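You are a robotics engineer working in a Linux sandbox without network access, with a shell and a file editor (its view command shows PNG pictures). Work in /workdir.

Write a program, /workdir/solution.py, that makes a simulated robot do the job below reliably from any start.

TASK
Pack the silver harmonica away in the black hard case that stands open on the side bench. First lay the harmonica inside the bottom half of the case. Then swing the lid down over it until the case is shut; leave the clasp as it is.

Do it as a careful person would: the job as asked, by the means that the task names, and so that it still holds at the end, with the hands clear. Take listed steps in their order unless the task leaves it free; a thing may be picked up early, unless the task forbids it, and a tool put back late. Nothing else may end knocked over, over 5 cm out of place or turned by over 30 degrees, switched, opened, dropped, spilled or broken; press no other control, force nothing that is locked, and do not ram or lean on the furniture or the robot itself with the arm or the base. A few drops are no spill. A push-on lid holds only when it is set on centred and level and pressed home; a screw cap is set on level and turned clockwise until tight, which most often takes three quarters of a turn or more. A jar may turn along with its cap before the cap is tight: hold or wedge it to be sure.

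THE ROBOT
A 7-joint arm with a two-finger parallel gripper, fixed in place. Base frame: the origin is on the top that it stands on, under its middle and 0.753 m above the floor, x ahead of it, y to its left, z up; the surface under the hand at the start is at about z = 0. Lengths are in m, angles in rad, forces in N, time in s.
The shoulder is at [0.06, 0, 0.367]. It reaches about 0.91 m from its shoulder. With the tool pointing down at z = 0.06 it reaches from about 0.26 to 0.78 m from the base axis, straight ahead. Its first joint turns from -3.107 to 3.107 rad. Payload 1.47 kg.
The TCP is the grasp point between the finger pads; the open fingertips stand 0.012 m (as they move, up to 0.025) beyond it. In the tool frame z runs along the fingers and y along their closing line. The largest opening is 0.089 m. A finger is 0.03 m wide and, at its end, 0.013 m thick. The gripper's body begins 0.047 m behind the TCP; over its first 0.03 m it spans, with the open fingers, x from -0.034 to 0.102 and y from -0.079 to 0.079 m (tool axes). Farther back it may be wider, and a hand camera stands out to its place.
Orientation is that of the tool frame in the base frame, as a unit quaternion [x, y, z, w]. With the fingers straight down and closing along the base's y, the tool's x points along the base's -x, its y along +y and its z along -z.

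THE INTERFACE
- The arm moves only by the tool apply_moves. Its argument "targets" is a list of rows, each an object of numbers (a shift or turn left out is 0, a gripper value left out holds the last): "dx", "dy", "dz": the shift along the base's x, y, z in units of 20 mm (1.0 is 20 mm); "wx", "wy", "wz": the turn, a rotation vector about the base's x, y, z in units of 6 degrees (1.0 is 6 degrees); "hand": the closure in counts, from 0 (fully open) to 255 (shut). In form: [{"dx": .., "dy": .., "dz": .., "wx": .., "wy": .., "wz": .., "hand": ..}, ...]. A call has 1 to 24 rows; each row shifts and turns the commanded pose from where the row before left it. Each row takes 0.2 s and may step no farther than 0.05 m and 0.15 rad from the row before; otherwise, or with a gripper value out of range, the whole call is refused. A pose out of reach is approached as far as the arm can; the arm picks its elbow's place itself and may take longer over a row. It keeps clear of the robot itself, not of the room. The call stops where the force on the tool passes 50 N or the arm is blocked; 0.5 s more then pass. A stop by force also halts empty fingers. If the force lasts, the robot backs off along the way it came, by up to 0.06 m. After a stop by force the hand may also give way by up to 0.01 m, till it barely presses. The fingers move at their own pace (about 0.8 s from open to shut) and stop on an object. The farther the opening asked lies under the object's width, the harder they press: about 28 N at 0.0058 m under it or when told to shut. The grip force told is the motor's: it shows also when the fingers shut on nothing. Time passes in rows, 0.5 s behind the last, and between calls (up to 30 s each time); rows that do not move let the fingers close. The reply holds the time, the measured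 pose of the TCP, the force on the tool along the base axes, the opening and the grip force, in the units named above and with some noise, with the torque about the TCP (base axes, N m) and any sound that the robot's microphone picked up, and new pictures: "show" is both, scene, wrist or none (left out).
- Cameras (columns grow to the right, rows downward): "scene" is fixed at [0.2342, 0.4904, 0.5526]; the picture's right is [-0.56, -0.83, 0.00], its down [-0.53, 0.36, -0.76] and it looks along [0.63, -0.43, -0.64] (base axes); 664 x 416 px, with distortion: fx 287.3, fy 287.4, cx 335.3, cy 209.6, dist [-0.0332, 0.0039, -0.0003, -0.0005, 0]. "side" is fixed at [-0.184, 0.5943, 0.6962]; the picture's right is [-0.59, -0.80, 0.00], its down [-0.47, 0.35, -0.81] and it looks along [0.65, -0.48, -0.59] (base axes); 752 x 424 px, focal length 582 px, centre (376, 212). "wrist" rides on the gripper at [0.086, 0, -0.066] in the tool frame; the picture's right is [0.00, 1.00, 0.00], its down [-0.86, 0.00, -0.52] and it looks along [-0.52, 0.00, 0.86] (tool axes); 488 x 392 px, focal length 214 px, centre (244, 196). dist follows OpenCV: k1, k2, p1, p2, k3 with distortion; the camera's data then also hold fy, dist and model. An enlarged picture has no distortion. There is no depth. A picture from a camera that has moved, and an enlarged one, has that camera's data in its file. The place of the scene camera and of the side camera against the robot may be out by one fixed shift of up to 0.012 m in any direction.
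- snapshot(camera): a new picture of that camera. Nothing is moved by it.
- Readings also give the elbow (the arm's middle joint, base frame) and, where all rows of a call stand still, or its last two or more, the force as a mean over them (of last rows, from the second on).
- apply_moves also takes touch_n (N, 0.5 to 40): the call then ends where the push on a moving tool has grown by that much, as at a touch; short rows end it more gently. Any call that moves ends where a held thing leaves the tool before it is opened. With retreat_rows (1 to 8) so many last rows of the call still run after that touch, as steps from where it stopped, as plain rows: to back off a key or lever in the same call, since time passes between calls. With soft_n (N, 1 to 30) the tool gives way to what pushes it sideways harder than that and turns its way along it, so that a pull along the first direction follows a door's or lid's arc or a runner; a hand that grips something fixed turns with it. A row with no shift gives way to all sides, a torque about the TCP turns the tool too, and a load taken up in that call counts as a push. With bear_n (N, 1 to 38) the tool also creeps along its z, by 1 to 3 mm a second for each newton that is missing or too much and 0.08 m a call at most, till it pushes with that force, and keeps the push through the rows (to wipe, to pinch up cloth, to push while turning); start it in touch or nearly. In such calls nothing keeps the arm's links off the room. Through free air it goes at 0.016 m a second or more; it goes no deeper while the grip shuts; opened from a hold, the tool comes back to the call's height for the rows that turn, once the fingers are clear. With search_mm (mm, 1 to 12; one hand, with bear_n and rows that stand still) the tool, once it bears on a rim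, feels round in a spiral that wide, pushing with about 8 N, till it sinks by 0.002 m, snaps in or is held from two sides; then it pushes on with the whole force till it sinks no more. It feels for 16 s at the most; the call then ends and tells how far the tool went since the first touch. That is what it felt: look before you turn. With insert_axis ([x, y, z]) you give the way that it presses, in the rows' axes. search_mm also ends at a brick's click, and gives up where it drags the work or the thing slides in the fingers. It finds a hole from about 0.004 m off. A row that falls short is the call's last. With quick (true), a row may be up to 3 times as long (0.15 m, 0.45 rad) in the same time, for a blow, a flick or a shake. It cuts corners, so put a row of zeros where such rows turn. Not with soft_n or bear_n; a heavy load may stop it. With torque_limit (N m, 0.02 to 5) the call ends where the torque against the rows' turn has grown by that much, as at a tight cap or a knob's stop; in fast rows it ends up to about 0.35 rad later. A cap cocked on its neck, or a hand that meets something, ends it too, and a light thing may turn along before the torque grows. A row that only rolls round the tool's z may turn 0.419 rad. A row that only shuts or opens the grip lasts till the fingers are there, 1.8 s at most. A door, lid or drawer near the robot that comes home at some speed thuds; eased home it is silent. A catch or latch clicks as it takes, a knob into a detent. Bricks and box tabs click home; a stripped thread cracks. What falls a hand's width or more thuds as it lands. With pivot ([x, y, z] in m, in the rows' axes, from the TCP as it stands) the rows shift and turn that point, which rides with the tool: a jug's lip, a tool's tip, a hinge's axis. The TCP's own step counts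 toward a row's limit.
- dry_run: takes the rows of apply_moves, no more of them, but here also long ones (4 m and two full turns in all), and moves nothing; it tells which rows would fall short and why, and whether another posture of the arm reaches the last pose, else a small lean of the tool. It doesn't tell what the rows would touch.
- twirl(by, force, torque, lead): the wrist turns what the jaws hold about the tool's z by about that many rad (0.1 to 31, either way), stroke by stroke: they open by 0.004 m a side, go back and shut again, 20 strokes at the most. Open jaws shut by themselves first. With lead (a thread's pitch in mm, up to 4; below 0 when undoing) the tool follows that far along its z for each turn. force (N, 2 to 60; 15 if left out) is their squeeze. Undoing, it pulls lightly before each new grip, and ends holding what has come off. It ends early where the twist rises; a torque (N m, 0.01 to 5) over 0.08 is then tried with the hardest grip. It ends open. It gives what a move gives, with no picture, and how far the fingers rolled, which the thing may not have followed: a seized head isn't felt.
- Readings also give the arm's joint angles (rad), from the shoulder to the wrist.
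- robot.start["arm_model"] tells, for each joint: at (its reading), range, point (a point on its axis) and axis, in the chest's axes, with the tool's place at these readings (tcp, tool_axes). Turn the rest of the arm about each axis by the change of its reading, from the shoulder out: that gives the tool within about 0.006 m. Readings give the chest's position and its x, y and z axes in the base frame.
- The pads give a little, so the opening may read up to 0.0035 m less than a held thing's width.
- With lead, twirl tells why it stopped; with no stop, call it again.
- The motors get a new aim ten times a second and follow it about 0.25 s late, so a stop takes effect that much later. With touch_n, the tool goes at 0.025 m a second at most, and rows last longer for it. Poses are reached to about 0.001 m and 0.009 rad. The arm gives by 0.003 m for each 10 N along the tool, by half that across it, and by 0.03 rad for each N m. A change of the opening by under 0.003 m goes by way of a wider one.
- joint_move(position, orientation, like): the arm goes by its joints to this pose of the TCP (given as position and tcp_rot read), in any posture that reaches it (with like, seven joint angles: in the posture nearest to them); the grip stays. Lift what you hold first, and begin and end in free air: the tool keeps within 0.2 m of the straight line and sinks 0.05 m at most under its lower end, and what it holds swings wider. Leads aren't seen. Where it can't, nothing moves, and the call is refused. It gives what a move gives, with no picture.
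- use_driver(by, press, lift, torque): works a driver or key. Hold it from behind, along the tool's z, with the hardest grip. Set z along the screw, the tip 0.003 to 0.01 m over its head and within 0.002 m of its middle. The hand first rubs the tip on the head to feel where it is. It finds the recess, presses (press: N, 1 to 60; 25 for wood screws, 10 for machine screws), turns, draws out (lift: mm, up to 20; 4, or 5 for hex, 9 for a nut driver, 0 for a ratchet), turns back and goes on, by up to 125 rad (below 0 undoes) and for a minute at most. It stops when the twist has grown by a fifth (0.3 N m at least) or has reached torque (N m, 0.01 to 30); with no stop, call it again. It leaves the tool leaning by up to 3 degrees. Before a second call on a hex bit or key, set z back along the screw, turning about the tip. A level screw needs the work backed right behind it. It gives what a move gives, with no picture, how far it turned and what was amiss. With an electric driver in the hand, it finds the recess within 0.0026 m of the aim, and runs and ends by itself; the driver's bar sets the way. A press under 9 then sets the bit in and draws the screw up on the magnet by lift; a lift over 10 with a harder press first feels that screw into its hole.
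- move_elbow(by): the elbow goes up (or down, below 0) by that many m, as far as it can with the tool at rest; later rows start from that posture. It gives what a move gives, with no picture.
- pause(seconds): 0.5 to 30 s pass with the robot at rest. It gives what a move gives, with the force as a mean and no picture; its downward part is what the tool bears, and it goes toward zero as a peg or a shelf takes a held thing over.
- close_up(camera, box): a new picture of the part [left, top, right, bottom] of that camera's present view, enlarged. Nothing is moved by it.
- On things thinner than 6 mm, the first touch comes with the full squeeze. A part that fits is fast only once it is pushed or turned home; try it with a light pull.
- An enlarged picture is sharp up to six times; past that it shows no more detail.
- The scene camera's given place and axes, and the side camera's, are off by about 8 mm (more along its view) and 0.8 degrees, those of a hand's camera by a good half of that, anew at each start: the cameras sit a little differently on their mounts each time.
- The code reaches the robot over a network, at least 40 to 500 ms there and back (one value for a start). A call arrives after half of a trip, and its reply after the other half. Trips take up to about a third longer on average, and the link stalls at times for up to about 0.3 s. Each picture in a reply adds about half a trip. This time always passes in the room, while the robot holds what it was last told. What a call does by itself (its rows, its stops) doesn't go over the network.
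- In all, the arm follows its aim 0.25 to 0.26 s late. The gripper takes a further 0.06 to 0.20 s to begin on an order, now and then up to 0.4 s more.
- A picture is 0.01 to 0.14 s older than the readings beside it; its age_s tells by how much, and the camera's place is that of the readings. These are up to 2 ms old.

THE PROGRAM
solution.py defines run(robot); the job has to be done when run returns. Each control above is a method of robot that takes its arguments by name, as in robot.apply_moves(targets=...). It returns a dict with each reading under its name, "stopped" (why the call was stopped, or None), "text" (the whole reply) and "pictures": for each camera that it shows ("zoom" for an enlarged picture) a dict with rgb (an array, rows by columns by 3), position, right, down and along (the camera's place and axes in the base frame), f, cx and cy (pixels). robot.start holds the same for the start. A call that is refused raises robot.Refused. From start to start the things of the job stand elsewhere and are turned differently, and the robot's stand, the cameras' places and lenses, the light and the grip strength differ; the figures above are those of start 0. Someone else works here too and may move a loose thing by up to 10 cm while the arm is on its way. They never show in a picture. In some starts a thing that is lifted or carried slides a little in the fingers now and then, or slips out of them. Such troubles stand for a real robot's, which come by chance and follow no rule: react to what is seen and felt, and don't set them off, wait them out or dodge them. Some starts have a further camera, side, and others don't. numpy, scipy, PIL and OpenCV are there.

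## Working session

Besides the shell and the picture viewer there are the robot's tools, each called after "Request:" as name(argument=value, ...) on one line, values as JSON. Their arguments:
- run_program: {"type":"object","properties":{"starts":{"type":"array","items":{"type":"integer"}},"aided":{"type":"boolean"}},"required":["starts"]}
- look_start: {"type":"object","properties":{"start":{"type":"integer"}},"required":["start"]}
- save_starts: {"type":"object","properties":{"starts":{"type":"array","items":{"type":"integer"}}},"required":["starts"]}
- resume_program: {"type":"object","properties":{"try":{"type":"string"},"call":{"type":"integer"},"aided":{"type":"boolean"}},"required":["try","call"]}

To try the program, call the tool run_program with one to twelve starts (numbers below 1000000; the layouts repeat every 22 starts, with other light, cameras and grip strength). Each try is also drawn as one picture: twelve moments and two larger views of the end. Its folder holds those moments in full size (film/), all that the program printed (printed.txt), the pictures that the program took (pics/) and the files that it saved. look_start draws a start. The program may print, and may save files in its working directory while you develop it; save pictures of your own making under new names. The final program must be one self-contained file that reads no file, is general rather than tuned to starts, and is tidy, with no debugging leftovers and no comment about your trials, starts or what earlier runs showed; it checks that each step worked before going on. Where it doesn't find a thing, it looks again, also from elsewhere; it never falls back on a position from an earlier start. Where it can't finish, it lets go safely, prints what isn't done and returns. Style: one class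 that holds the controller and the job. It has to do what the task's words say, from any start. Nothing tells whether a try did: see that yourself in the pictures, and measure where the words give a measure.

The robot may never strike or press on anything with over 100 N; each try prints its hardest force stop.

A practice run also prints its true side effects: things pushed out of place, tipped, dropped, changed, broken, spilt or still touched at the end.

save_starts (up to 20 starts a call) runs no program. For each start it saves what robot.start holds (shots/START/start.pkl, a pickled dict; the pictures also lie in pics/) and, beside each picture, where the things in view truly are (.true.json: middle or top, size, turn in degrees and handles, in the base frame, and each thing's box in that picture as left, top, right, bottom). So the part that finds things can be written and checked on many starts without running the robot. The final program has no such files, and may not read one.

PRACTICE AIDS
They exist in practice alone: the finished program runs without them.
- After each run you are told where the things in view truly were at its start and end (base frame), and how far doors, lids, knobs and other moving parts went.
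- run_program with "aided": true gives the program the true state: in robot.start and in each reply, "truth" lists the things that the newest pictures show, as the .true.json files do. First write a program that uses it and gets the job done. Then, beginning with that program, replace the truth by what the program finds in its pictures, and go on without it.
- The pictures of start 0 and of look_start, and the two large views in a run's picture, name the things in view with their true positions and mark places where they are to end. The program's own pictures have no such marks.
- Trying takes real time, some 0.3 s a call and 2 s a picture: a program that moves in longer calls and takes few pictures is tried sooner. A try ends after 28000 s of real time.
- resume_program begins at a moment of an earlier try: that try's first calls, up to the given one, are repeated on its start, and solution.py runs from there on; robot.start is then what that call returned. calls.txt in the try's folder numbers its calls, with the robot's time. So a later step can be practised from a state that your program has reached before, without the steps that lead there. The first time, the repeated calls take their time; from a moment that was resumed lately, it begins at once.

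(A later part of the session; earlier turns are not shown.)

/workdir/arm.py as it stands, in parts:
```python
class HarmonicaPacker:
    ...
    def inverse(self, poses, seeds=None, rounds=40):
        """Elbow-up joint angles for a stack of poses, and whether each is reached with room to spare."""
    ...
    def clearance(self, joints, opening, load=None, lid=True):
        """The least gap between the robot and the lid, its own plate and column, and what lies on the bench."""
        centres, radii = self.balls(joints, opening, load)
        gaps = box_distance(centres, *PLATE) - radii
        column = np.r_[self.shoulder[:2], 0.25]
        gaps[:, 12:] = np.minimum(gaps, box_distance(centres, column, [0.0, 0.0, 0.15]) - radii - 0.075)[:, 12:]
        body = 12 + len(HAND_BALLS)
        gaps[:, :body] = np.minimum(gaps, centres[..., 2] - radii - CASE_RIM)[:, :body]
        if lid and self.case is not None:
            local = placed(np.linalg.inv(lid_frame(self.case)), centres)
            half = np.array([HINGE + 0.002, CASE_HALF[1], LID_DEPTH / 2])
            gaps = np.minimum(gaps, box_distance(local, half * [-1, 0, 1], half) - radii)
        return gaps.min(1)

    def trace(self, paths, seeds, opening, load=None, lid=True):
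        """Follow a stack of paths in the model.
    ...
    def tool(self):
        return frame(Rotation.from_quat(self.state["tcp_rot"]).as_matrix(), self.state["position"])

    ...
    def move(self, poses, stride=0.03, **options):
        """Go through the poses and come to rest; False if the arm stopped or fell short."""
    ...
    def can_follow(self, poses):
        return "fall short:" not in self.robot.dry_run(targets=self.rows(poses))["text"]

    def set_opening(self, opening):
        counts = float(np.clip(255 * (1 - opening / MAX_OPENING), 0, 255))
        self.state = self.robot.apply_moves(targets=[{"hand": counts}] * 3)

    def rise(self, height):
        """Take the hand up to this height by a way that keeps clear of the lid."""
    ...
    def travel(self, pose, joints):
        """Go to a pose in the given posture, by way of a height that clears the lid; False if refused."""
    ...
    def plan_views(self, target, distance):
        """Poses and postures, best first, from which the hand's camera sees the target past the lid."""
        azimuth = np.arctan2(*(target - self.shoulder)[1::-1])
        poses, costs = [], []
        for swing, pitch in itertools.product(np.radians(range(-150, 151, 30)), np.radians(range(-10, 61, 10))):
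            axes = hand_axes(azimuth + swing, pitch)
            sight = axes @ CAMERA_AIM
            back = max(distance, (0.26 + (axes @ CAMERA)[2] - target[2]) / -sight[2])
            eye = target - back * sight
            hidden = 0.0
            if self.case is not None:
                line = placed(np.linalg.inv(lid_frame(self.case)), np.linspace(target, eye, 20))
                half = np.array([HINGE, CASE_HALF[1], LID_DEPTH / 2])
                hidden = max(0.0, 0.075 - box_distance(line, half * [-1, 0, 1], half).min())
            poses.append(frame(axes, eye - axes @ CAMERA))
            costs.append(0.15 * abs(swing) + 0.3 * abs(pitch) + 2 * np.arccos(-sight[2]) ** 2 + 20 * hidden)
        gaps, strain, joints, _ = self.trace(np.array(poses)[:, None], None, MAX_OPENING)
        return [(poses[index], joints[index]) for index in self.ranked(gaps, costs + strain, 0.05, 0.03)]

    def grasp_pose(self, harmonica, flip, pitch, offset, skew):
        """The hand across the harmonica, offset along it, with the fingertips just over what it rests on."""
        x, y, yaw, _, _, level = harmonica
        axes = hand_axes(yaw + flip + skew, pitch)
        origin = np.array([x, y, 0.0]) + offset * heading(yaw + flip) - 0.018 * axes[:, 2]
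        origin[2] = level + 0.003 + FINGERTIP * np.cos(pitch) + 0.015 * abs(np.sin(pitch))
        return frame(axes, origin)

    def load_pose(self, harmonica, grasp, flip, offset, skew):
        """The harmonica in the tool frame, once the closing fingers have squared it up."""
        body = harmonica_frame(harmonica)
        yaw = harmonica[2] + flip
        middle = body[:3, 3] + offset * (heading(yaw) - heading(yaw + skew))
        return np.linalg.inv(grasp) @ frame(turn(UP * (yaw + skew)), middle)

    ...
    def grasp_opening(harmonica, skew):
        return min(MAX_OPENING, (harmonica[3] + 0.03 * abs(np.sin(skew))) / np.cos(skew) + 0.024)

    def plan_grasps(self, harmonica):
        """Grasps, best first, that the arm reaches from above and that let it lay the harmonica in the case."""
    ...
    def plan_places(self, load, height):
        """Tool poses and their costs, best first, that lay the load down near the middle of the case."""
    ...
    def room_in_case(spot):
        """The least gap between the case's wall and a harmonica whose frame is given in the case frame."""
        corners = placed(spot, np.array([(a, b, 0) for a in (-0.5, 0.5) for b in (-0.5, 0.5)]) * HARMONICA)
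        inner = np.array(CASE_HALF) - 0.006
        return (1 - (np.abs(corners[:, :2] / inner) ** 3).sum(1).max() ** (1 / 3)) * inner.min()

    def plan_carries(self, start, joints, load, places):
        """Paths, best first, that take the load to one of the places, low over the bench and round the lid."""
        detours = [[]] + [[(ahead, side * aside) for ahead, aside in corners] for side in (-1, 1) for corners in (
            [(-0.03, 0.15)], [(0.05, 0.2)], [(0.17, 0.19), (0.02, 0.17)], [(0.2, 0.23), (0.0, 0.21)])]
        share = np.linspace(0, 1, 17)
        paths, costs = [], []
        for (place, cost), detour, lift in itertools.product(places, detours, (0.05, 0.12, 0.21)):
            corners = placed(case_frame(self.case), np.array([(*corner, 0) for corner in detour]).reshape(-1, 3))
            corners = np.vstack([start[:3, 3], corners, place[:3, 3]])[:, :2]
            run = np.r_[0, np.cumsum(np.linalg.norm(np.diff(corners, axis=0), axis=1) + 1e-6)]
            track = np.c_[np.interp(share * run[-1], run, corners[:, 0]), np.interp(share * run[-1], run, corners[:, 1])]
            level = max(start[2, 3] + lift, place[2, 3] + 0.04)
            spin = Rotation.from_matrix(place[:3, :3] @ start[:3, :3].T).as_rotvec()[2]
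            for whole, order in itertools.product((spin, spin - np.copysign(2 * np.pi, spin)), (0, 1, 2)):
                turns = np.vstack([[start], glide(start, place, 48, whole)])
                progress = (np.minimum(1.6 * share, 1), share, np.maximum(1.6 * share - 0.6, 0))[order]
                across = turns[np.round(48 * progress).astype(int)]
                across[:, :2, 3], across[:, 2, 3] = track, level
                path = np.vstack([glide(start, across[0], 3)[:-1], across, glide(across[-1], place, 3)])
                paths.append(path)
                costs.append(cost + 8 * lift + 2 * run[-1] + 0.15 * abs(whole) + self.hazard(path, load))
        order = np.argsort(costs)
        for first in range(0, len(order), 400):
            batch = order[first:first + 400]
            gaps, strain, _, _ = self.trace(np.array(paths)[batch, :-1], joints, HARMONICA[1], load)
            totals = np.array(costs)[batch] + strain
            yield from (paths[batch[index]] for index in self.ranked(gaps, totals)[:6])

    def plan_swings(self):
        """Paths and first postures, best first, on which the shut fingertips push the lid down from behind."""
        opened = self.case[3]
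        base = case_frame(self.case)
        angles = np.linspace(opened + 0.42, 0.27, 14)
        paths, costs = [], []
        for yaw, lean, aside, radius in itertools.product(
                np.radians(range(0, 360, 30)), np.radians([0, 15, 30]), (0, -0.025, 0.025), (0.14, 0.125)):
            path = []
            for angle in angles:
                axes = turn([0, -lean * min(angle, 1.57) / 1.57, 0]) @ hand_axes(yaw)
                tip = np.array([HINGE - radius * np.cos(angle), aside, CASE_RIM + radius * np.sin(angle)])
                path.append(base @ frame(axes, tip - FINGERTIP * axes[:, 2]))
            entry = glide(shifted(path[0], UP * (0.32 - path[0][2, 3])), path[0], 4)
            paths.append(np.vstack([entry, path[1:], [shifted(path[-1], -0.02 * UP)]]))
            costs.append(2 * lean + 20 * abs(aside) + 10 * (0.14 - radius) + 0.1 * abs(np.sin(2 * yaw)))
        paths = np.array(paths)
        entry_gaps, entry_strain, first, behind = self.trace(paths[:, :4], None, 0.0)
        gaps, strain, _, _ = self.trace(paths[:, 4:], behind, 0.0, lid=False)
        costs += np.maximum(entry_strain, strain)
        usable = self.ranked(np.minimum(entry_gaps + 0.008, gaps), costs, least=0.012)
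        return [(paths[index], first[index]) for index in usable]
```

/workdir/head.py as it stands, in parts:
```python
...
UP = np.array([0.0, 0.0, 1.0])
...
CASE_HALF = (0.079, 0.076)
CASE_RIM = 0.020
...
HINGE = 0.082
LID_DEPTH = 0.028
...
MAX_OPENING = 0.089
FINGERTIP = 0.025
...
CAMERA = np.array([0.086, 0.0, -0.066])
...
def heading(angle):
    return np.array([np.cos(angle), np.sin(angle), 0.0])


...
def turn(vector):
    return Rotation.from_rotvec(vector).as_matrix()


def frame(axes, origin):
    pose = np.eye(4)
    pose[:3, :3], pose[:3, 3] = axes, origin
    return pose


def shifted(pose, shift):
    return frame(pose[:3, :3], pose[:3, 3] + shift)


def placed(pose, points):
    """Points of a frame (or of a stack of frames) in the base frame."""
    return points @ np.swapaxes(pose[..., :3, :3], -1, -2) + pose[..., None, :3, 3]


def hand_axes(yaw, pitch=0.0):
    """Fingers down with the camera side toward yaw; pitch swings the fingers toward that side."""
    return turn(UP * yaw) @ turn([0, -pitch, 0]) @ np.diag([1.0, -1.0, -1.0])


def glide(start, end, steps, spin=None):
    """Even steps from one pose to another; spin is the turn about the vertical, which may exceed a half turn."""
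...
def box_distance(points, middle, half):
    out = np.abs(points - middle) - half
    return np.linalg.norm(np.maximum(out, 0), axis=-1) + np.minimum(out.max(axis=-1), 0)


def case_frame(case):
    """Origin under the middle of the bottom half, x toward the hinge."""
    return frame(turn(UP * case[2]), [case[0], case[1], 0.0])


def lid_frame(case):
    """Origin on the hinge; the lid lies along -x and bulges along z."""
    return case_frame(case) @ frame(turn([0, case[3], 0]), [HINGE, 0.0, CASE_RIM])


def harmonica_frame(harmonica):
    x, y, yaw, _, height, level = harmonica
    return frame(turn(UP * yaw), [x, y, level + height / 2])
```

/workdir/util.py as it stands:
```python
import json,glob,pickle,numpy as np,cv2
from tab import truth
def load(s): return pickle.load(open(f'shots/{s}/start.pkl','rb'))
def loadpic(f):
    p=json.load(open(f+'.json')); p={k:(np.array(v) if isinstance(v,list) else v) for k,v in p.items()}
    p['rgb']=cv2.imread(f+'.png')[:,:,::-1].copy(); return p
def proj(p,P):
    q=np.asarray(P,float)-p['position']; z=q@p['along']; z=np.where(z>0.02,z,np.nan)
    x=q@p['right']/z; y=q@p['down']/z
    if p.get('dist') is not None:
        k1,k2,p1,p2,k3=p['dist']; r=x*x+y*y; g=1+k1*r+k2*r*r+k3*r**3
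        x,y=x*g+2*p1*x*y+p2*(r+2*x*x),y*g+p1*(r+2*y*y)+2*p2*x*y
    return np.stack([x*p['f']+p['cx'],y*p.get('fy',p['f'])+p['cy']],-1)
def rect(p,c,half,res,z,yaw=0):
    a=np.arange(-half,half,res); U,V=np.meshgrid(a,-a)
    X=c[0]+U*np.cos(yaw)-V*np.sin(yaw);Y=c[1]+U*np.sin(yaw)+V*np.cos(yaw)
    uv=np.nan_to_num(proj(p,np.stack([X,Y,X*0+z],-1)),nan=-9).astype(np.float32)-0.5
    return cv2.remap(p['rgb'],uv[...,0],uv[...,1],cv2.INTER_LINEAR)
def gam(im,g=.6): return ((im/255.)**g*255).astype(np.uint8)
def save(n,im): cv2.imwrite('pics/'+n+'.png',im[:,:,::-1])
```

```bash
cd /workdir; python3 - <<'E'
s=open('head.py').read()
s=s.replace('''def harmonica_frame(''','''def lid_distance(case, points):
    """About how far points lie outside the lid."""
    along, aside, deep = np.moveaxis(placed(np.linalg.inv(lid_frame(case)), points), -1, 0)
    across = np.cbrt(np.abs((along + HINGE + 0.002) * CASE_HALF[1] / (HINGE + 0.002)) ** 3 + np.abs(aside) ** 3)
    out = np.stack([across - CASE_HALF[1], np.abs(deep - LID_DEPTH / 2) - LID_DEPTH / 2], -1)
    return np.linalg.norm(np.maximum(out, 0), axis=-1) + np.minimum(out.max(axis=-1), 0)


def harmonica_frame(''')
open('head.py','w').write(s)
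s=open('arm.py').read()
s=s.replace('''            local = placed(np.linalg.inv(lid_frame(self.case)), centres)
            half = np.array([HINGE + 0.002, CASE_HALF[1], LID_DEPTH / 2])
            gaps = np.minimum(gaps, box_distance(local, half * [-1, 0, 1], half) - radii)
''','''            gaps = np.minimum(gaps, lid_distance(self.case, centres) - radii)
''')
s=s.replace('''            hidden = 0.0
            if self.case is not None:
                line = placed(np.linalg.inv(lid_frame(self.case)), np.linspace(target, eye, 20))
                half = np.array([HINGE, CASE_HALF[1], LID_DEPTH / 2])
                hidden = max(0.0, 0.075 - box_distance(line, half * [-1, 0, 1], half).min())
''','''            hidden = 0.0
            if self.case is not None:
                hidden = max(0.0, 0.075 - lid_distance(self.case, np.linspace(target, eye, 20)).min())
''')
s=s.replace('''        share = np.linspace(0, 1, 17)
''','''        share = np.linspace(0, 1, 17)
        middle = (start @ load)[:3, 3]
        near = lid_distance(self.case, middle + np.array([[0, 0, 0.08], [0.001, 0, 0.08], [0, 0.001, 0.08]]))
        away = np.r_[near[1:] - near[0], 0] / 0.001 * np.clip(0.1 - near[0], 0, 0.03)
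''')
s=s.replace("np.vstack([start[:3, 3], corners,","np.vstack([start[:3, 3] + away, corners,")
a=s.index("        for yaw, lean, aside, radius");b=s.index("            entry = glide(shifted(path[0]")
s=s[:a]+'''        outward = np.arctan2(*(base[:3, 3] - self.shoulder)[1::-1])
        for yaw, lean, aside, radius in itertools.product(
                np.radians(range(0, 360, 30)), np.radians([0, 12, 24, 36]), (0, -0.025, 0.025), (0.14, 0.125)):
            axes = turn(lean * heading(outward + np.pi / 2)) @ hand_axes(self.case[2] + yaw)
            tips = np.c_[HINGE - radius * np.cos(angles), np.full(14, aside), CASE_RIM + radius * np.sin(angles)]
            path = [frame(axes, tip - FINGERTIP * axes[:, 2]) for tip in placed(base, tips)]
'''+s[b:]
open('arm.py','w').write(s)
E
cat > job.py <<'E'
    # ---- The job ----

    def holding(self):
        return 0.015 < self.state["grip_width"] < 0.036 and self.state["finger_force"] > 5

    def pick(self):
        """Grip the harmonica and give the path to the case; None where it has to be looked for again."""
        for choice, top, posture in self.plan_grasps(self.harmonica):
            flip, _, offset, skew = choice
            grasp = self.grasp_pose(self.harmonica, *choice)
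            load = self.load_pose(self.harmonica, grasp, flip, offset, skew)
            joints = self.trace([glide(top, grasp, 8)], posture, 0.0)[3][0]
            places = self.plan_places(load, self.harmonica[4])[:8]
            if next(self.plan_carries(grasp, joints, load, places), None) is None:
                continue
            if self.travel(top, posture) and self.can_follow([grasp]):
                break
        else:
            raise RuntimeError("no grasp of the harmonica is within reach")
        self.set_opening(self.grasp_opening(self.harmonica, skew))
        planned = self.harmonica
        for height in (0.13, 0.06):
            self.move([shifted(grasp, height * UP)])
            if not self.watch_harmonica(planned):
                return None
            grasp = self.grasp_pose(self.harmonica, *choice)
        self.move([shifted(grasp, 0.035 * UP)])
        if not self.move([grasp], stride=0.005, touch_n=5):
            if self.tool[2, 3] > grasp[2, 3] + 0.006:
                return None
            self.move([shifted(self.tool, 0.002 * UP)])
        self.set_opening(0.0)
        if not self.holding():
            return None
        return self.load_pose(self.harmonica, self.tool, flip, offset, skew)

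    def lay_down(self, load):
        """Carry the harmonica into the case and let go of it there; False if it was lost on the way."""
        places = self.plan_places(load, self.harmonica[4])[:8]
        carries = self.plan_carries(self.tool, self.joints, load, places)
        path = next((path for path in carries if self.can_follow(path)), None)
        if path is None:
            return False
        for part in (path[:3], path[3:11], path[11:-3]):
            self.move(part, stride=0.02)
            self.glance()
            if not self.holding():
                return False
        place = path[-1]
        self.move([shifted(place, 0.02 * UP)], stride=0.01, touch_n=4)
        self.move([shifted(place, -0.006 * UP)], stride=0.002, touch_n=3)
        self.set_opening(0.045)
        self.move([shifted(self.tool, 0.05 * UP)], stride=0.015)
        return True

    def swing_lid(self):
        """Push the lid down from behind and ease it home; gives the height at which the fingertips bore on it."""
        self.set_opening(0.0)
        for path, posture in self.plan_swings():
            if self.travel(path[0], posture) and self.can_follow(path[1:]):
                break
        else:
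            raise RuntimeError("the back of the lid is out of reach")
        self.move(path[1:4])
        self.glance()
        self.move(path[4:-1], stride=0.01)
        self.move(path[-1:], stride=0.0008, touch_n=4)
        height = placed(self.tool, FINGERTIP * UP[None])[0, 2]
        self.move([shifted(self.tool, 0.04 * UP)], stride=0.015)
        return height

    def pack(self):
        self.find_case()
        for _ in range(6):
            self.find_harmonica()
            if self.is_inside(self.harmonica):
                break
            load = self.pick()
            if load is None or not self.lay_down(load):
                self.set_opening(0.05)
        else:
            raise RuntimeError("the harmonica is not in the case, and the lid is still open")
        print('height', self.swing_lid())
        self.rise(0.27)

    def is_inside(self, harmonica):
        return self.room_in_case(np.linalg.inv(case_frame(self.case)) @ harmonica_frame(harmonica)) > -0.002

E
cat > dev_aided.py <<'E'

import pickle
class Spy:
    def __init__(s,r):
        s.r=r;s.start=r.start;s.Refused=r.Refused;s.T={};s.log=[];s.n=0;s.tag='start';s.last=r.start;s.note('start',r.start,{})
    def note(s,name,st,k):
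        for t in st.get('truth') or []:
            if t['name'] in('harmonica','hard case','hard case lid'):
                s.T[t['name']]=t
        if 'position' in st: s.last=st
        if st.get('pictures'):
            s.log.append(dict(tag=s.tag,n=s.n,call=name,T=dict(s.T),seen=[t['name'] for t in st.get('truth') or []],pictures={c:{a:b for a,b in p.items() if a!='rgb'} for c,p in st['pictures'].items()},state={a:s.last[a] for a in('position','tcp_rot','joint angles','grip_width')}))
        if name in('close_up','snapshot'): return
        if name=='dry_run': print(s.n,'  dry',st['text'][:150]);return
        extra=[l[:110] for l in st['text'].split('\n') if l.startswith(('heard','stopped','out of'))]
        h=s.T.get('harmonica');c=s.T.get('hard case')
        print(s.n,s.tag,name[:5],'t%.0f'%st['clock'],st['position'],'F',st['contact_force'],'w',st['grip_width'],np.round(st['joint angles'],1).tolist(),*extra,*(['H',h['centre'],h['yaw'],h['tilt']] if h else []),*(['C',c['centre'][:2],c['yaw'],s.T['hard case lid']['now']] if c else []))
    def __getattr__(s,name):
        def f(**k):
            s.n+=1
            try: st=getattr(s.r,name)(**k)
            except s.Refused as e: print(s.n,name,'REFUSED',e);raise
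            s.note(name,st,k);return st
        return f
E
cat > dev_truth.py <<'E'
def tcase(T):
    c=np.array(T['hard case']['centre']);l=T['hard case lid'];p=np.array(l['pivot']);yaw=np.radians(T['hard case']['yaw']+90)
    m=(p+c+0.0865*heading(yaw))/2-HINGE*heading(yaw)
    return np.array([m[0],m[1],yaw,np.radians(l['now'])])
def tharm(T):
    h=T['harmonica'];side=h['tilt']>45
    return np.array([*h['centre'][:2],np.radians(h['yaw']),.021 if side else .028,.028 if side else .021,max(0,h['foot_top_z'][0])])
class Aided(HarmonicaPacker):
    def hazard(s,p,l): return 0
    def snap(s,tag,cams):
        old=s.robot.tag;s.robot.tag=tag
        for c in cams:
            if c!='side' or s.has_side: s.robot.snapshot(camera=c)
        s.robot.tag=old
    def view(s,target,d,tag,cams=('wrist',)):
        for pose,q in s.plan_views(np.array(target),d)[:4]:
            if s.travel(pose,q): break
        s.snap(tag,cams)
    def find_case(s):
        s.case=tcase(s.robot.T)
        az=np.arctan2(s.case[1],s.case[0]-.06)
        axes=hand_axes(az,np.radians(40));p=frame(axes,s.shoulder*[1,1,0]+.5*heading(az)+.6*UP-axes@CAMERA)
        s.travel(p,s.inverse(p[None])[0][0]);s.snap('survey',['wrist','scene','side'])
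        s.view([*s.case[:2],.03],.4,'case')
    def find_harmonica(s):
        s.set_opening(MAX_OPENING)
        s.harmonica=tharm(s.robot.T)
        s.view([*s.harmonica[:2],.02],.4 if s.is_inside(s.harmonica) else .3,'harm')
        s.harmonica=tharm(s.robot.T);s.case=tcase(s.robot.T)
    def watch_harmonica(s,planned):
        s.snap('watch',['wrist']);h=tharm(s.robot.T)
        s.harmonica=h
        return np.linalg.norm(h[:2]-planned[:2])<.015
    def glance(s): s.snap('glance',['wrist'])
def run(robot):
    spy=Spy(robot);P=Aided(spy)
    try:
        P.pack();P.set_opening(MAX_OPENING);P.view([*P.case[:2],.03],.35,'shut',['wrist','scene','side'])
    except RuntimeError as e: print('FAIL',e)
    finally: pickle.dump(spy.log,open('log.pkl','wb'))
E
cat head.py arm.py job.py dev_aided.py dev_truth.py > solution.py; OMP_NUM_THREADS=1 python3 offl.py 8 12 16 17 18
```

```text
8 pitch -20 off 0.000 skew 0 gap 0.025 st 0.0 places 128 0.57 z 0.08 gap 0.011 st 0.5 [ 0.9  0.5 -0.1  2.4 -1.   0.4 -0.8] sw 195 -1.0 t 3.0 2.9 1.7
12 pitch -20 off 0.000 skew 0 gap 0.026 st 0.7 places 65 0.79 z 0.08 gap 0.025 st 0.6 [-0.7  0.3 -0.1  2.8 -0.9  0.4 -0.1] sw 176 -0.91 t 4.3 3.0 1.5
16 pitch -15 off 0.000 skew 0 gap 0.034 st 0.2 places 63 1.05 z 0.08 gap 0.029 st 1.0 [-0.1  0.2  0.1  2.9  1.2  0.3  0. ] sw 158 -0.91 t 4.6 3.5 1.9
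17 pitch 35 off -0.012 skew 0 gap 0.036 st 0.6 places 87 0.54 z 0.08 gap 0.034 st 0.7 [ 0.4  0.6 -0.   2.3 -0.3  0.9  2.9] sw 15 -0.98 t 3.6 3.5 1.7
18 pitch -20 off 0.000 skew 0 gap 0.026 st 0.6 places 146 0.03 z 0.08 gap 0.025 st 0.5 [0.7 0.4 0.  2.5 0.2 0.6 0.1] sw 15 -0.98 t 5.0 3.3 1.6
```

Request:
run_program(starts=[0,16,17], aided=true)

```text
start 0: the program ran to its end; ended at 124 s after 58 calls; force stops 0; side effects: none; picture: runs/005_start0/film.png
truly, at the start (base frame, m): harmonica middle [0.51, 0.437, 0.011], turned -155.0 degrees; hard case middle [0.355, 0.259, 0.01], turned -48.0 degrees; hard case lid middle [0.43, 0.327, 0.103], turned to 90.0 degrees (shut 0.0, open 110.0); record button middle [0.403, 0.077, 0.032], slid to -0.0 (shut 0.0, open 0.002); recorder phantom power button middle [0.389, 0.056, 0.032], slid to -0.0 (shut 0.0, open 0.002); play button middle [0.375, 0.036, 0.032], slid to -0.0 (shut 0.0, open 0.002); hard case clasp middle [0.301, 0.189, 0.023], slid to 0.016 (shut 0.0, open 0.016); clap pad middle [0.489, 0.197, 0.035], slid to -0.0 (shut 0.0, open 0.002); field recorder middle [0.41, 0.043, 0.015], turned -124.0 degrees; start button middle [0.525, 0.135, 0.034], slid to -0.0 (shut 0.0, open 0.002); tempo knob middle [0.556, 0.158, 0.039], turned to 135.0 degrees (shut 0.0, open 270.0); hat pad middle [0.525, 0.226, 0.035], slid to -0.0 (shut 0.0, open 0.002); headphone plug middle [0.278, -0.019, 0.006], turned 45.0 degrees; snare pad middle [0.561, 0.255, 0.035], slid to -0.0 (shut 0.0, open 0.002); drum machine middle [0.566, 0.212, 0.017], turned -141.0 degrees; microphone plug middle [0.537, -0.008, 0.009], turned 15.0 degrees
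truly, at the end (base frame, m): hard case middle [0.355, 0.259, 0.01], turned -48.0 degrees; hard case lid middle [0.357, 0.262, 0.034], turned to -0.0 degrees (shut 0.0, open 110.0); hard case clasp middle [0.301, 0.189, 0.023], slid to 0.016 (shut 0.0, open 0.016); record button middle [0.403, 0.077, 0.032], slid to -0.0 (shut 0.0, open 0.002); clap pad middle [0.489, 0.197, 0.035], slid to -0.0 (shut 0.0, open 0.002); recorder phantom power button middle [0.389, 0.056, 0.032], slid to -0.0 (shut 0.0, open 0.002); play button middle [0.375, 0.036, 0.032], slid to -0.0 (shut 0.0, open 0.002); hat pad middle [0.525, 0.226, 0.035], slid to -0.0 (shut 0.0, open 0.002); start button middle [0.525, 0.135, 0.034], slid to -0.0 (shut 0.0, open 0.002); field recorder middle [0.41, 0.043, 0.015], turned -124.0 degrees; tempo knob middle [0.556, 0.158, 0.039], turned to 135.0 degrees (shut 0.0, open 270.0); snare pad middle [0.561, 0.255, 0.035], slid to -0.0 (shut 0.0, open 0.002); drum machine middle [0.566, 0.212, 0.017], turned -141.0 degrees; headphone plug middle [0.278, -0.019, 0.006], turned 45.0 degrees; kick pad middle [0.597, 0.284, 0.035], slid to -0.0 (shut 0.0, open 0.002); drum machine power switch middle [0.629, 0.258, 0.035], slid to 0.0 (shut 0.0, open 0.011)
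truly, parts that move: hard case lid turns from 0 (shut) to 110 (open) degrees: 90 at the start, -0 to 90 on the way, -0 at the end; record button slides from 0 (shut) to 2 (open) mm: -0 at the start, -0 to -0 on the way, -0 at the end; recorder phantom power button slides from 0 (shut) to 2 (open) mm: -0 at the start, -0 to -0 on the way, -0 at the end; play button slides from 0 (shut) to 2 (open) mm: -0 at the start, -0 to -0 on the way, -0 at the end; hard case clasp slides from 0 (shut) to 16 (open) mm: 16 at the start, 16 to 16 on the way, 16 at the end; clap pad slides from 0 (shut) to 2 (open) mm: -0 at the start, -0 to -0 on the way, -0 at the end; start button slides from 0 (shut) to 2 (open) mm: -0 at the start, -0 to -0 on the way, -0 at the end; tempo knob turns from 0 (shut) to 270 (open) degrees: 135 at the start, 135 to 135 on the way, 135 at the end
4 [0.3093, 0.2213, 0.3284] F [-0.5, 0.6, 0.0] w 0.0886 [0.7, -0.8, -0.0, 2.8, -0.0, 0.8, 0.0] H [0.357, 0.263, 0.017] 72.0 0 C [0.355, 0.259] -48.0 90.0
40 start apply t85 [0.3094, 0.2214, 0.3284] F [0.3, 0.0, 0.8] w 0.0886 [0.7, -0.8, -0.0, 2.8, -0.0, 0.8, 0.0] H [0.357, 0.263, 0.017] 72.0 0 C [0.355, 0.259] -48.0 90.0
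42 start apply t88 [0.309, 0.2207, 0.3286] F [0.3, -0.5, -0.3] w 0.0 [0.7, -0.8, -0.0, 2.8, -0.0, 0.8, 0.0] H [0.357, 0.263, 0.017] 72.0 0 C [0.355, 0.259] -48.0 90.0
43 start joint t92 [0.4618, 0.356, 0.2831] F [-0.5, 0.3, -0.3] w 0.0 [0.7, 0.3, -0.0, 1.8, -0.0, 1.0, -0.0] H [0.357, 0.263, 0.017] 72.0 0 C [0.355, 0.259] -48.0 90.0
44 start apply t94 [0.461, 0.3545, 0.2832] F [0.2, -0.6, 0.4] w 0.0 [0.7, 0.3, -0.0, 1.8, -0.0, 1.0, -0.0] H [0.357, 0.263, 0.017] 72.0 0 C [0.355, 0.259] -48.0 90.0
45   dry every row is in reach
46 start apply t97 [0.4624, 0.3542, 0.1741] F [0.8, -1.0, 0.2] w 0.0 [0.7, 0.4, 0.0, 2.0, -0.0, 0.8, -0.0] H [0.357, 0.263, 0.017] 72.0 0 C [0.355, 0.259] -48.0 90.0
48 start apply t103 [0.3235, 0.2319, 0.0992] F [0.2, -1.0, -0.4] w 0.0 [0.7, 0.2, 0.0, 2.7, 0.0, 0.3, -0.0] H [0.357, 0.263, 0.017] 72.0 0 C [0.355, 0.259] -48.0 14.0
49 start apply t105 [0.3182, 0.2286, 0.0819] F [1.1, 0.0, -0.8] w 0.0 [0.7, 0.2, 0.0, 2.7, 0.0, 0.2, -0.0] H [0.357, 0.263, 0.017] 72.0 0 C [0.355, 0.259] -48.0 7.0
50 start apply t111 [0.3183, 0.2256, 0.0649] F [-0.1, -0.2, 0.9] w 0.0 [0.7, 0.3, 0.0, 2.7, -0.0, 0.2, 0.0] stopped in row 24: the force on the tool changed by as much as was asked; the commanded pose now lies on the r H [0.357, 0.263, 0.017] 72.0 0 C [0.355, 0.259] -48.0 -0.0
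51 start apply t113 [0.3185, 0.2253, 0.105] F [0.7, 0.0, 0.0] w 0.0 [0.7, 0.1, 0.0, 2.7, -0.0, 0.3, -0.0] H [0.357, 0.263, 0.017] 72.0 0 C [0.355, 0.259] -48.0 -0.0
height 0.03990010001930372
52 start apply t115 [0.3184, 0.2257, 0.2702] F [0.1, -0.2, 0.3] w 0.0 [0.7, -0.4, 0.0, 2.6, 0.0, 0.9, -0.0] H [0.357, 0.263, 0.017] 72.0 0 C [0.355, 0.259] -48.0 -0.0
53 start apply t118 [0.3184, 0.2257, 0.27] F [0.2, 0.4, -0.3] w 0.0888 [0.7, -0.4, 0.0, 2.6, 0.0, 0.9, -0.0] H [0.357, 0.263, 0.017] 72.0 0 C [0.355, 0.259] -48.0 -0.0
54 start joint t120 [0.3379, 0.2021, 0.2884] F [0.0, -0.6, -0.7] w 0.0888 [0.6, -0.6, -0.0, 2.8, 0.3, 0.7, -0.9] H [0.357, 0.263, 0.017] 72.0 0 C [0.355, 0.259] -48.0 -0.0
55 start apply t122 [0.3383, 0.2033, 0.2894] F [-0.4, 0.2, -0.4] w 0.0888 [0.6, -0.6, -0.0, 2.8, 0.3, 0.7, -0.9] H [0.357, 0.263, 0.017] 72.0 0 C [0.355, 0.259] -48.0 -0.0

start 16: the program ran to its end; ended at 116 s after 56 calls; force stops 0; side effects: none; picture: runs/005_start16/film.png
truly, at the start (base frame, m): harmonica middle [0.755, -0.085, 0.011], turned 7.0 degrees; hard case middle [0.261, -0.023, 0.01], turned -31.0 degrees; hard case lid middle [0.312, 0.064, 0.103], turned to 90.0 degrees (shut 0.0, open 110.0); hard case clasp middle [0.231, -0.106, 0.023], slid to 0.016 (shut 0.0, open 0.016); clap pad middle [0.435, -0.207, 0.035], slid to -0.0 (shut 0.0, open 0.002)
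truly, at the end (base frame, m): hard case middle [0.261, -0.023, 0.01], turned -31.0 degrees; hard case lid middle [0.262, -0.02, 0.034], turned to -0.0 degrees (shut 0.0, open 110.0); hard case clasp middle [0.231, -0.106, 0.023], slid to 0.016 (shut 0.0, open 0.016); record button middle [0.29, -0.231, 0.032], slid to -0.0 (shut 0.0, open 0.002); recorder phantom power button middle [0.265, -0.235, 0.032], slid to -0.0 (shut 0.0, open 0.002); play button middle [0.241, -0.24, 0.032], slid to -0.0 (shut 0.0, open 0.002); clap pad middle [0.435, -0.207, 0.035], slid to -0.0 (shut 0.0, open 0.002); field recorder middle [0.27, -0.26, 0.015], turned -169.0 degrees; hat pad middle [0.481, -0.212, 0.035], slid to -0.0 (shut 0.0, open 0.002); start button middle [0.417, -0.275, 0.034], slid to -0.0 (shut 0.0, open 0.002); headphone plug middle [0.133, -0.21, 0.006], turned 0.0 degrees; tempo knob middle [0.454, -0.281, 0.039], turned to 135.0 degrees (shut 0.0, open 270.0); snare pad middle [0.527, -0.217, 0.035], slid to -0.0 (shut 0.0, open 0.002); drum machine middle [0.5, -0.25, 0.017], turned 174.0 degrees; kick pad middle [0.572, -0.221, 0.035], slid to -0.0 (shut 0.0, open 0.002); headphone lead middle [0.07, -0.289, 0.004]
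truly, parts that move: hard case lid turns from 0 (shut) to 110 (open) degrees: 90 at the start, -0 to 90 on the way, -0 at the end; hard case clasp slides from 0 (shut) to 16 (open) mm: 16 at the start, 16 to 16 on the way, 16 at the end; clap pad slides from 0 (shut) to 2 (open) mm: -0 at the start, -0 to -0 on the way, -0 at the end; record button slides from 0 (shut) to 2 (open) mm: -0 at the start, -0 to -0 on the way, -0 at the end; play button slides from 0 (shut) to 2 (open) mm: -0 at the start, -0 to -0 on the way, -0 at the end; hat pad slides from 0 (shut) to 2 (open) mm: -0 at the start, -0 to -0 on the way, -0 at the end; tempo knob turns from 0 (shut) to 270 (open) degrees: 135 at the start, 135 to 135 on the way, 135 at the end; snare pad slides from 0 (shut) to 2 (open) mm: -0 at the start, -0 to -0 on the way, -0 at the end
87 [-0.2, -0.8, 0.0, 2.7, 0.0, 1.3, 0.4] H [0.264, -0.02, 0.017] 104.0 0 C [0.261, -0.023] -31.0 90.0
38 start apply t78 [0.3013, -0.0468, 0.3313] F [0.1, -0.7, 0.2] w 0.0887 [-0.2, -0.8, 0.0, 2.7, 0.0, 1.3, 0.4] H [0.264, -0.02, 0.017] 104.0 0 C [0.261, -0.023] -31.0 90.0
40 start apply t81 [0.3012, -0.047, 0.3321] F [0.5, -0.4, 0.1] w 0.0 [-0.2, -0.8, 0.0, 2.7, 0.0, 1.3, 0.4] H [0.264, -0.02, 0.017] 104.0 0 C [0.261, -0.023] -31.0 90.0
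41 start joint t85 [0.3456, 0.0997, 0.2828] F [-0.3, -0.6, -0.3] w 0.0 [0.3, -0.2, -0.0, 2.3, 0.1, 1.4, -0.8] H [0.264, -0.02, 0.017] 104.0 0 C [0.261, -0.023] -31.0 90.0
42 start apply t87 [0.3446, 0.0986, 0.283] F [-0.1, 0.2, 0.5] w 0.0 [0.3, -0.2, -0.0, 2.3, 0.1, 1.4, -0.8] H [0.264, -0.02, 0.017] 104.0 0 C [0.261, -0.023] -31.0 90.0
43   dry every row is in reach
44 start apply t89 [0.3463, 0.0986, 0.1681] F [-0.1, -1.1, 0.3] w 0.0 [0.3, 0.0, -0.0, 2.5, 0.2, 1.0, -0.9] H [0.264, -0.02, 0.017] 104.0 0 C [0.261, -0.023] -31.0 90.0
46 start apply t96 [0.2474, -0.0602, 0.1] F [-0.2, -0.6, 0.0] w 0.0 [-0.0, -0.0, -0.3, 2.8, -0.1, 0.7, -1.2] H [0.264, -0.02, 0.017] 104.0 0 C [0.261, -0.023] -31.0 14.7
47 start apply t97 [0.2449, -0.0647, 0.0821] F [-0.4, -0.2, 0.6] w 0.0 [-0.0, 0.1, -0.3, 2.8, -0.1, 0.6, -1.2] H [0.264, -0.02, 0.017] 104.0 0 C [0.261, -0.023] -31.0 6.5
48 start apply t103 [0.2481, -0.0649, 0.0678] F [0.7, 0.6, 3.0] w 0.0 [-0.0, 0.2, -0.2, 2.8, -0.1, 0.6, -1.2] stopped in row 22: the force on the tool changed by as much as was asked; the commanded pose now lies on the r H [0.264, -0.02, 0.017] 104.0 0 C [0.261, -0.023] -31.0 -0.0
49 start apply t105 [0.2467, -0.0638, 0.1075] F [0.1, -0.2, 0.3] w 0.0 [-0.0, -0.0, -0.3, 2.8, -0.1, 0.8, -1.2] H [0.264, -0.02, 0.017] 104.0 0 C [0.261, -0.023] -31.0 -0.0
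height 0.04500526743306671
50 start apply t107 [0.2096, -0.0522, 0.2678] F [0.5, -0.6, 0.3] w 0.0 [-0.0, -0.7, -0.2, 2.8, -0.2, 1.5, -1.1] H [0.264, -0.02, 0.017] 104.0 0 C [0.261, -0.023] -31.0 -0.0
51 start apply t110 [0.2097, -0.0522, 0.2677] F [0.0, 0.2, 0.0] w 0.0888 [-0.0, -0.7, -0.2, 2.8, -0.2, 1.5, -1.1] H [0.264, -0.02, 0.017] 104.0 0 C [0.261, -0.023] -31.0 -0.0
52 start joint t112 [0.29, -0.0761, 0.2882] F [0.0, 0.1, -0.3] w 0.0888 [-0.5, -0.5, -0.0, 2.6, 0.2, 1.3, -2.6] H [0.264, -0.02, 0.017] 104.0 0 C [0.261, -0.023] -31.0 -0.0
53 start apply t114 [0.2893, -0.0768, 0.2892] F [-0.2, 0.1, 0.2] w 0.0888 [-0.5, -0.5, -0.1, 2.6, 0.2, 1.3, -2.6] H [0.264, -0.02, 0.017] 104.0 0 C [0.261, -0.023] -31.0 -0.0

start 17: the program ran to its end; ended at 46 s after 29 calls; force stops 0; side effects: none; picture: runs/005_start17/film.png
truly, at the start (base frame, m): harmonica middle [0.891, -0.032, 0.011], turned -20.0 degrees; hard case middle [0.364, 0.045, 0.01], turned 78.0 degrees; hard case lid middle [0.266, 0.065, 0.103], turned to 90.0 degrees (shut 0.0, open 110.0); hard case clasp middle [0.453, 0.043, 0.023], slid to 0.016 (shut 0.0, open 0.016); recorder power switch middle [0.416, -0.209, 0.033], slid to 0.0 (shut 0.0, open 0.011); record button middle [0.44, -0.231, 0.032], slid to -0.0 (shut 0.0, open 0.002); clap pad middle [0.585, -0.207, 0.035], slid to -0.0 (shut 0.0, open 0.002); recorder phantom power button middle [0.415, -0.236, 0.032], slid to -0.0 (shut 0.0, open 0.002); play button middle [0.391, -0.24, 0.032], slid to -0.0 (shut 0.0, open 0.002); hat pad middle [0.631, -0.212, 0.035], slid to -0.0 (shut 0.0, open 0.002)
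truly, at the end (base frame, m): harmonica middle [0.959, -0.029, 0.011], turned -22.0 degrees; hard case middle [0.364, 0.045, 0.01], turned 78.0 degrees; hard case lid middle [0.266, 0.065, 0.103], turned to 90.0 degrees (shut 0.0, open 110.0); orange usb stick middle [0.79, -0.162, 0.004], turned 180.0 degrees; yellow jack plug middle [0.87, -0.197, 0.007], turned 141.0 degrees; yellow jack plug middle [0.93, -0.197, 0.007], turned 36.0 degrees; kick pad middle [0.722, -0.222, 0.035], slid to -0.0 (shut 0.0, open 0.002); snare pad middle [0.677, -0.217, 0.035], slid to -0.0 (shut 0.0, open 0.002); blue jack plug middle [1.02, -0.198, 0.007], turned 141.0 degrees; drum machine power switch middle [0.727, -0.262, 0.035], slid to 0.0 (shut 0.0, open 0.011); hat pad middle [0.631, -0.212, 0.035], slid to -0.0 (shut 0.0, open 0.002); blue jack plug middle [1.08, -0.198, 0.007], turned 36.0 degrees; yellow patch lead middle [0.9, -0.302, 0.004]; drum machine middle [0.65, -0.25, 0.017], turned 174.0 degrees; clap pad middle [0.585, -0.207, 0.035], slid to -0.0 (shut 0.0, open 0.002); tempo knob middle [0.604, -0.282, 0.039], turned to 135.0 degrees (shut 0.0, open 270.0)
truly, parts that move: hard case lid turns from 0 (shut) to 110 (open) degrees: 90 at the start, 90 to 90 on the way, 90 at the end; hard case clasp slides from 0 (shut) to 16 (open) mm: 16 at the start, 16 to 16 on the way, 16 at the end; recorder power switch slides from 0 (shut) to 11 (open) mm: 0 at the start, 0 to 0 on the way, 0 at the end; record button slides from 0 (shut) to 2 (open) mm: -0 at the start, -0 to -0 on the way, -0 at the end; clap pad slides from 0 (shut) to 2 (open) mm: -0 at the start, -0 to -0 on the way, -0 at the end; recorder phantom power button slides from 0 (shut) to 2 (open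) mm: -0 at the start, -0 to -0 on the way, -0 at the end; play button slides from 0 (shut) to 2 (open) mm: -0 at the start, -0 to -0 on the way, -0 at the end; hat pad slides from 0 (shut) to 2 (open) mm: -0 at the start, -0 to -0 on the way, -0 at the end
20.0 0 C [0.364, 0.045] 78.0 90.0
11 start apply t14 [0.8286, -0.0295, 0.2609] F [-1.2, 0.5, 0.2] w 0.089 [-0.0, 0.9, -0.0, 1.0, 0.0, 0.9, -0.0] H [0.891, -0.032, 0.011] -20.0 0 C [0.364, 0.045] 78.0 90.0
13 start joint t23 [0.8698, -0.0243, 0.275] F [0.4, 0.0, 0.0] w 0.089 [0.0, 0.9, -0.0, 1.0, -0.3, 0.6, 0.6] H [0.891, -0.032, 0.011] -20.0 0 C [0.364, 0.045] 78.0 90.0
14 start apply t24 [0.8699, -0.0242, 0.2753] F [-0.3, -0.3, 0.2] w 0.089 [0.0, 0.9, -0.0, 1.0, -0.3, 0.6, 0.6] H [0.891, -0.032, 0.011] -20.0 0 C [0.364, 0.045] 78.0 90.0
15   dry every row is in reach
16 start apply t26 [0.8699, -0.0242, 0.2753] F [-0.4, 0.4, 0.0] w 0.0522 [0.0, 0.9, -0.0, 1.0, -0.3, 0.6, 0.6] H [0.891, -0.032, 0.011] -20.0 0 C [0.364, 0.045] 78.0 90.0
17 start apply t28 [0.8696, -0.0245, 0.1623] F [-0.2, -0.8, -0.3] w 0.0522 [0.0, 1.1, -0.1, 1.0, -0.3, 0.4, 0.6] H [0.891, -0.032, 0.011] -20.0 0 C [0.364, 0.045] 78.0 90.0
19 start apply t30 [0.8687, -0.0248, 0.0928] F [0.7, -1.0, 0.2] w 0.0522 [0.1, 1.3, -0.1, 1.0, -0.3, 0.4, 0.7] H [0.891, -0.032, 0.011] -20.0 0 C [0.364, 0.045] 78.0 90.0
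21 start apply t31 [0.8709, -0.0241, 0.0673] F [-1.1, -0.1, 0.2] w 0.0522 [0.1, 1.3, -0.1, 0.9, -0.3, 0.4, 0.7] H [0.959, -0.029, 0.011] -22.0 0 C [0.364, 0.045] 78.0 90.0
22 start apply t34 [0.871, -0.0239, 0.0303] F [-0.3, 0.3, -0.5] w 0.0522 [0.0, 1.5, -0.1, 0.8, -0.3, 0.4, 0.7] H [0.959, -0.029, 0.011] -22.0 0 C [0.364, 0.045] 78.0 90.0
23 start apply t36 [0.8711, -0.0239, 0.0306] F [-0.1, 0.3, -0.1] w 0.0 [0.0, 1.5, -0.1, 0.8, -0.3, 0.4, 0.7] H [0.959, -0.029, 0.011] -22.0 0 C [0.364, 0.045] 78.0 90.0
24 start apply t38 [0.8711, -0.0239, 0.0304] F [0.0, -0.1, 0.2] w 0.0503 [0.0, 1.5, -0.1, 0.8, -0.3, 0.4, 0.7] H [0.959, -0.029, 0.011] -22.0 0 C [0.364, 0.045] 78.0 90.0
25 start apply t39 [0.8711, -0.0239, 0.0304] F [0.0, 0.0, 0.3] w 0.0887 [0.0, 1.5, -0.1, 0.8, -0.3, 0.4, 0.7] H [0.959, -0.029, 0.011] -22.0 0 C [0.364, 0.045] 78.0 90.0
26 start apply t42 [0.8703, -0.0243, 0.27] F [-0.2, 0.7, 0.3] w 0.0887 [0.0, 0.9, -0.1, 1.0, -0.3, 0.6, 0.5] H [0.959, -0.029, 0.011] -22.0 0 C [0.364, 0.045] 78.0 90.0
27 start joint t44 [0.853, -0.0255, 0.2602] F [0.4, 0.5, 0.1] w 0.0887 [-0.0, 0.9, 0.0, 1.1, -0.0, 0.6, 0.0] H [0.959, -0.029, 0.011] -22.0 0 C [0.364, 0.045] 78.0 90.0
28 start apply t45 [0.8531, -0.0254, 0.2602] F [-0.4, 1.1, -0.6] w 0.0887 [-0.0, 0.9, 0.0, 1.1, -0.0, 0.6, 0.0] H [0.959, -0.029, 0.011] -22.0 0 C [0.364, 0.045] 78.0 90.0
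FAIL no grasp of the harmonica is within reach
```

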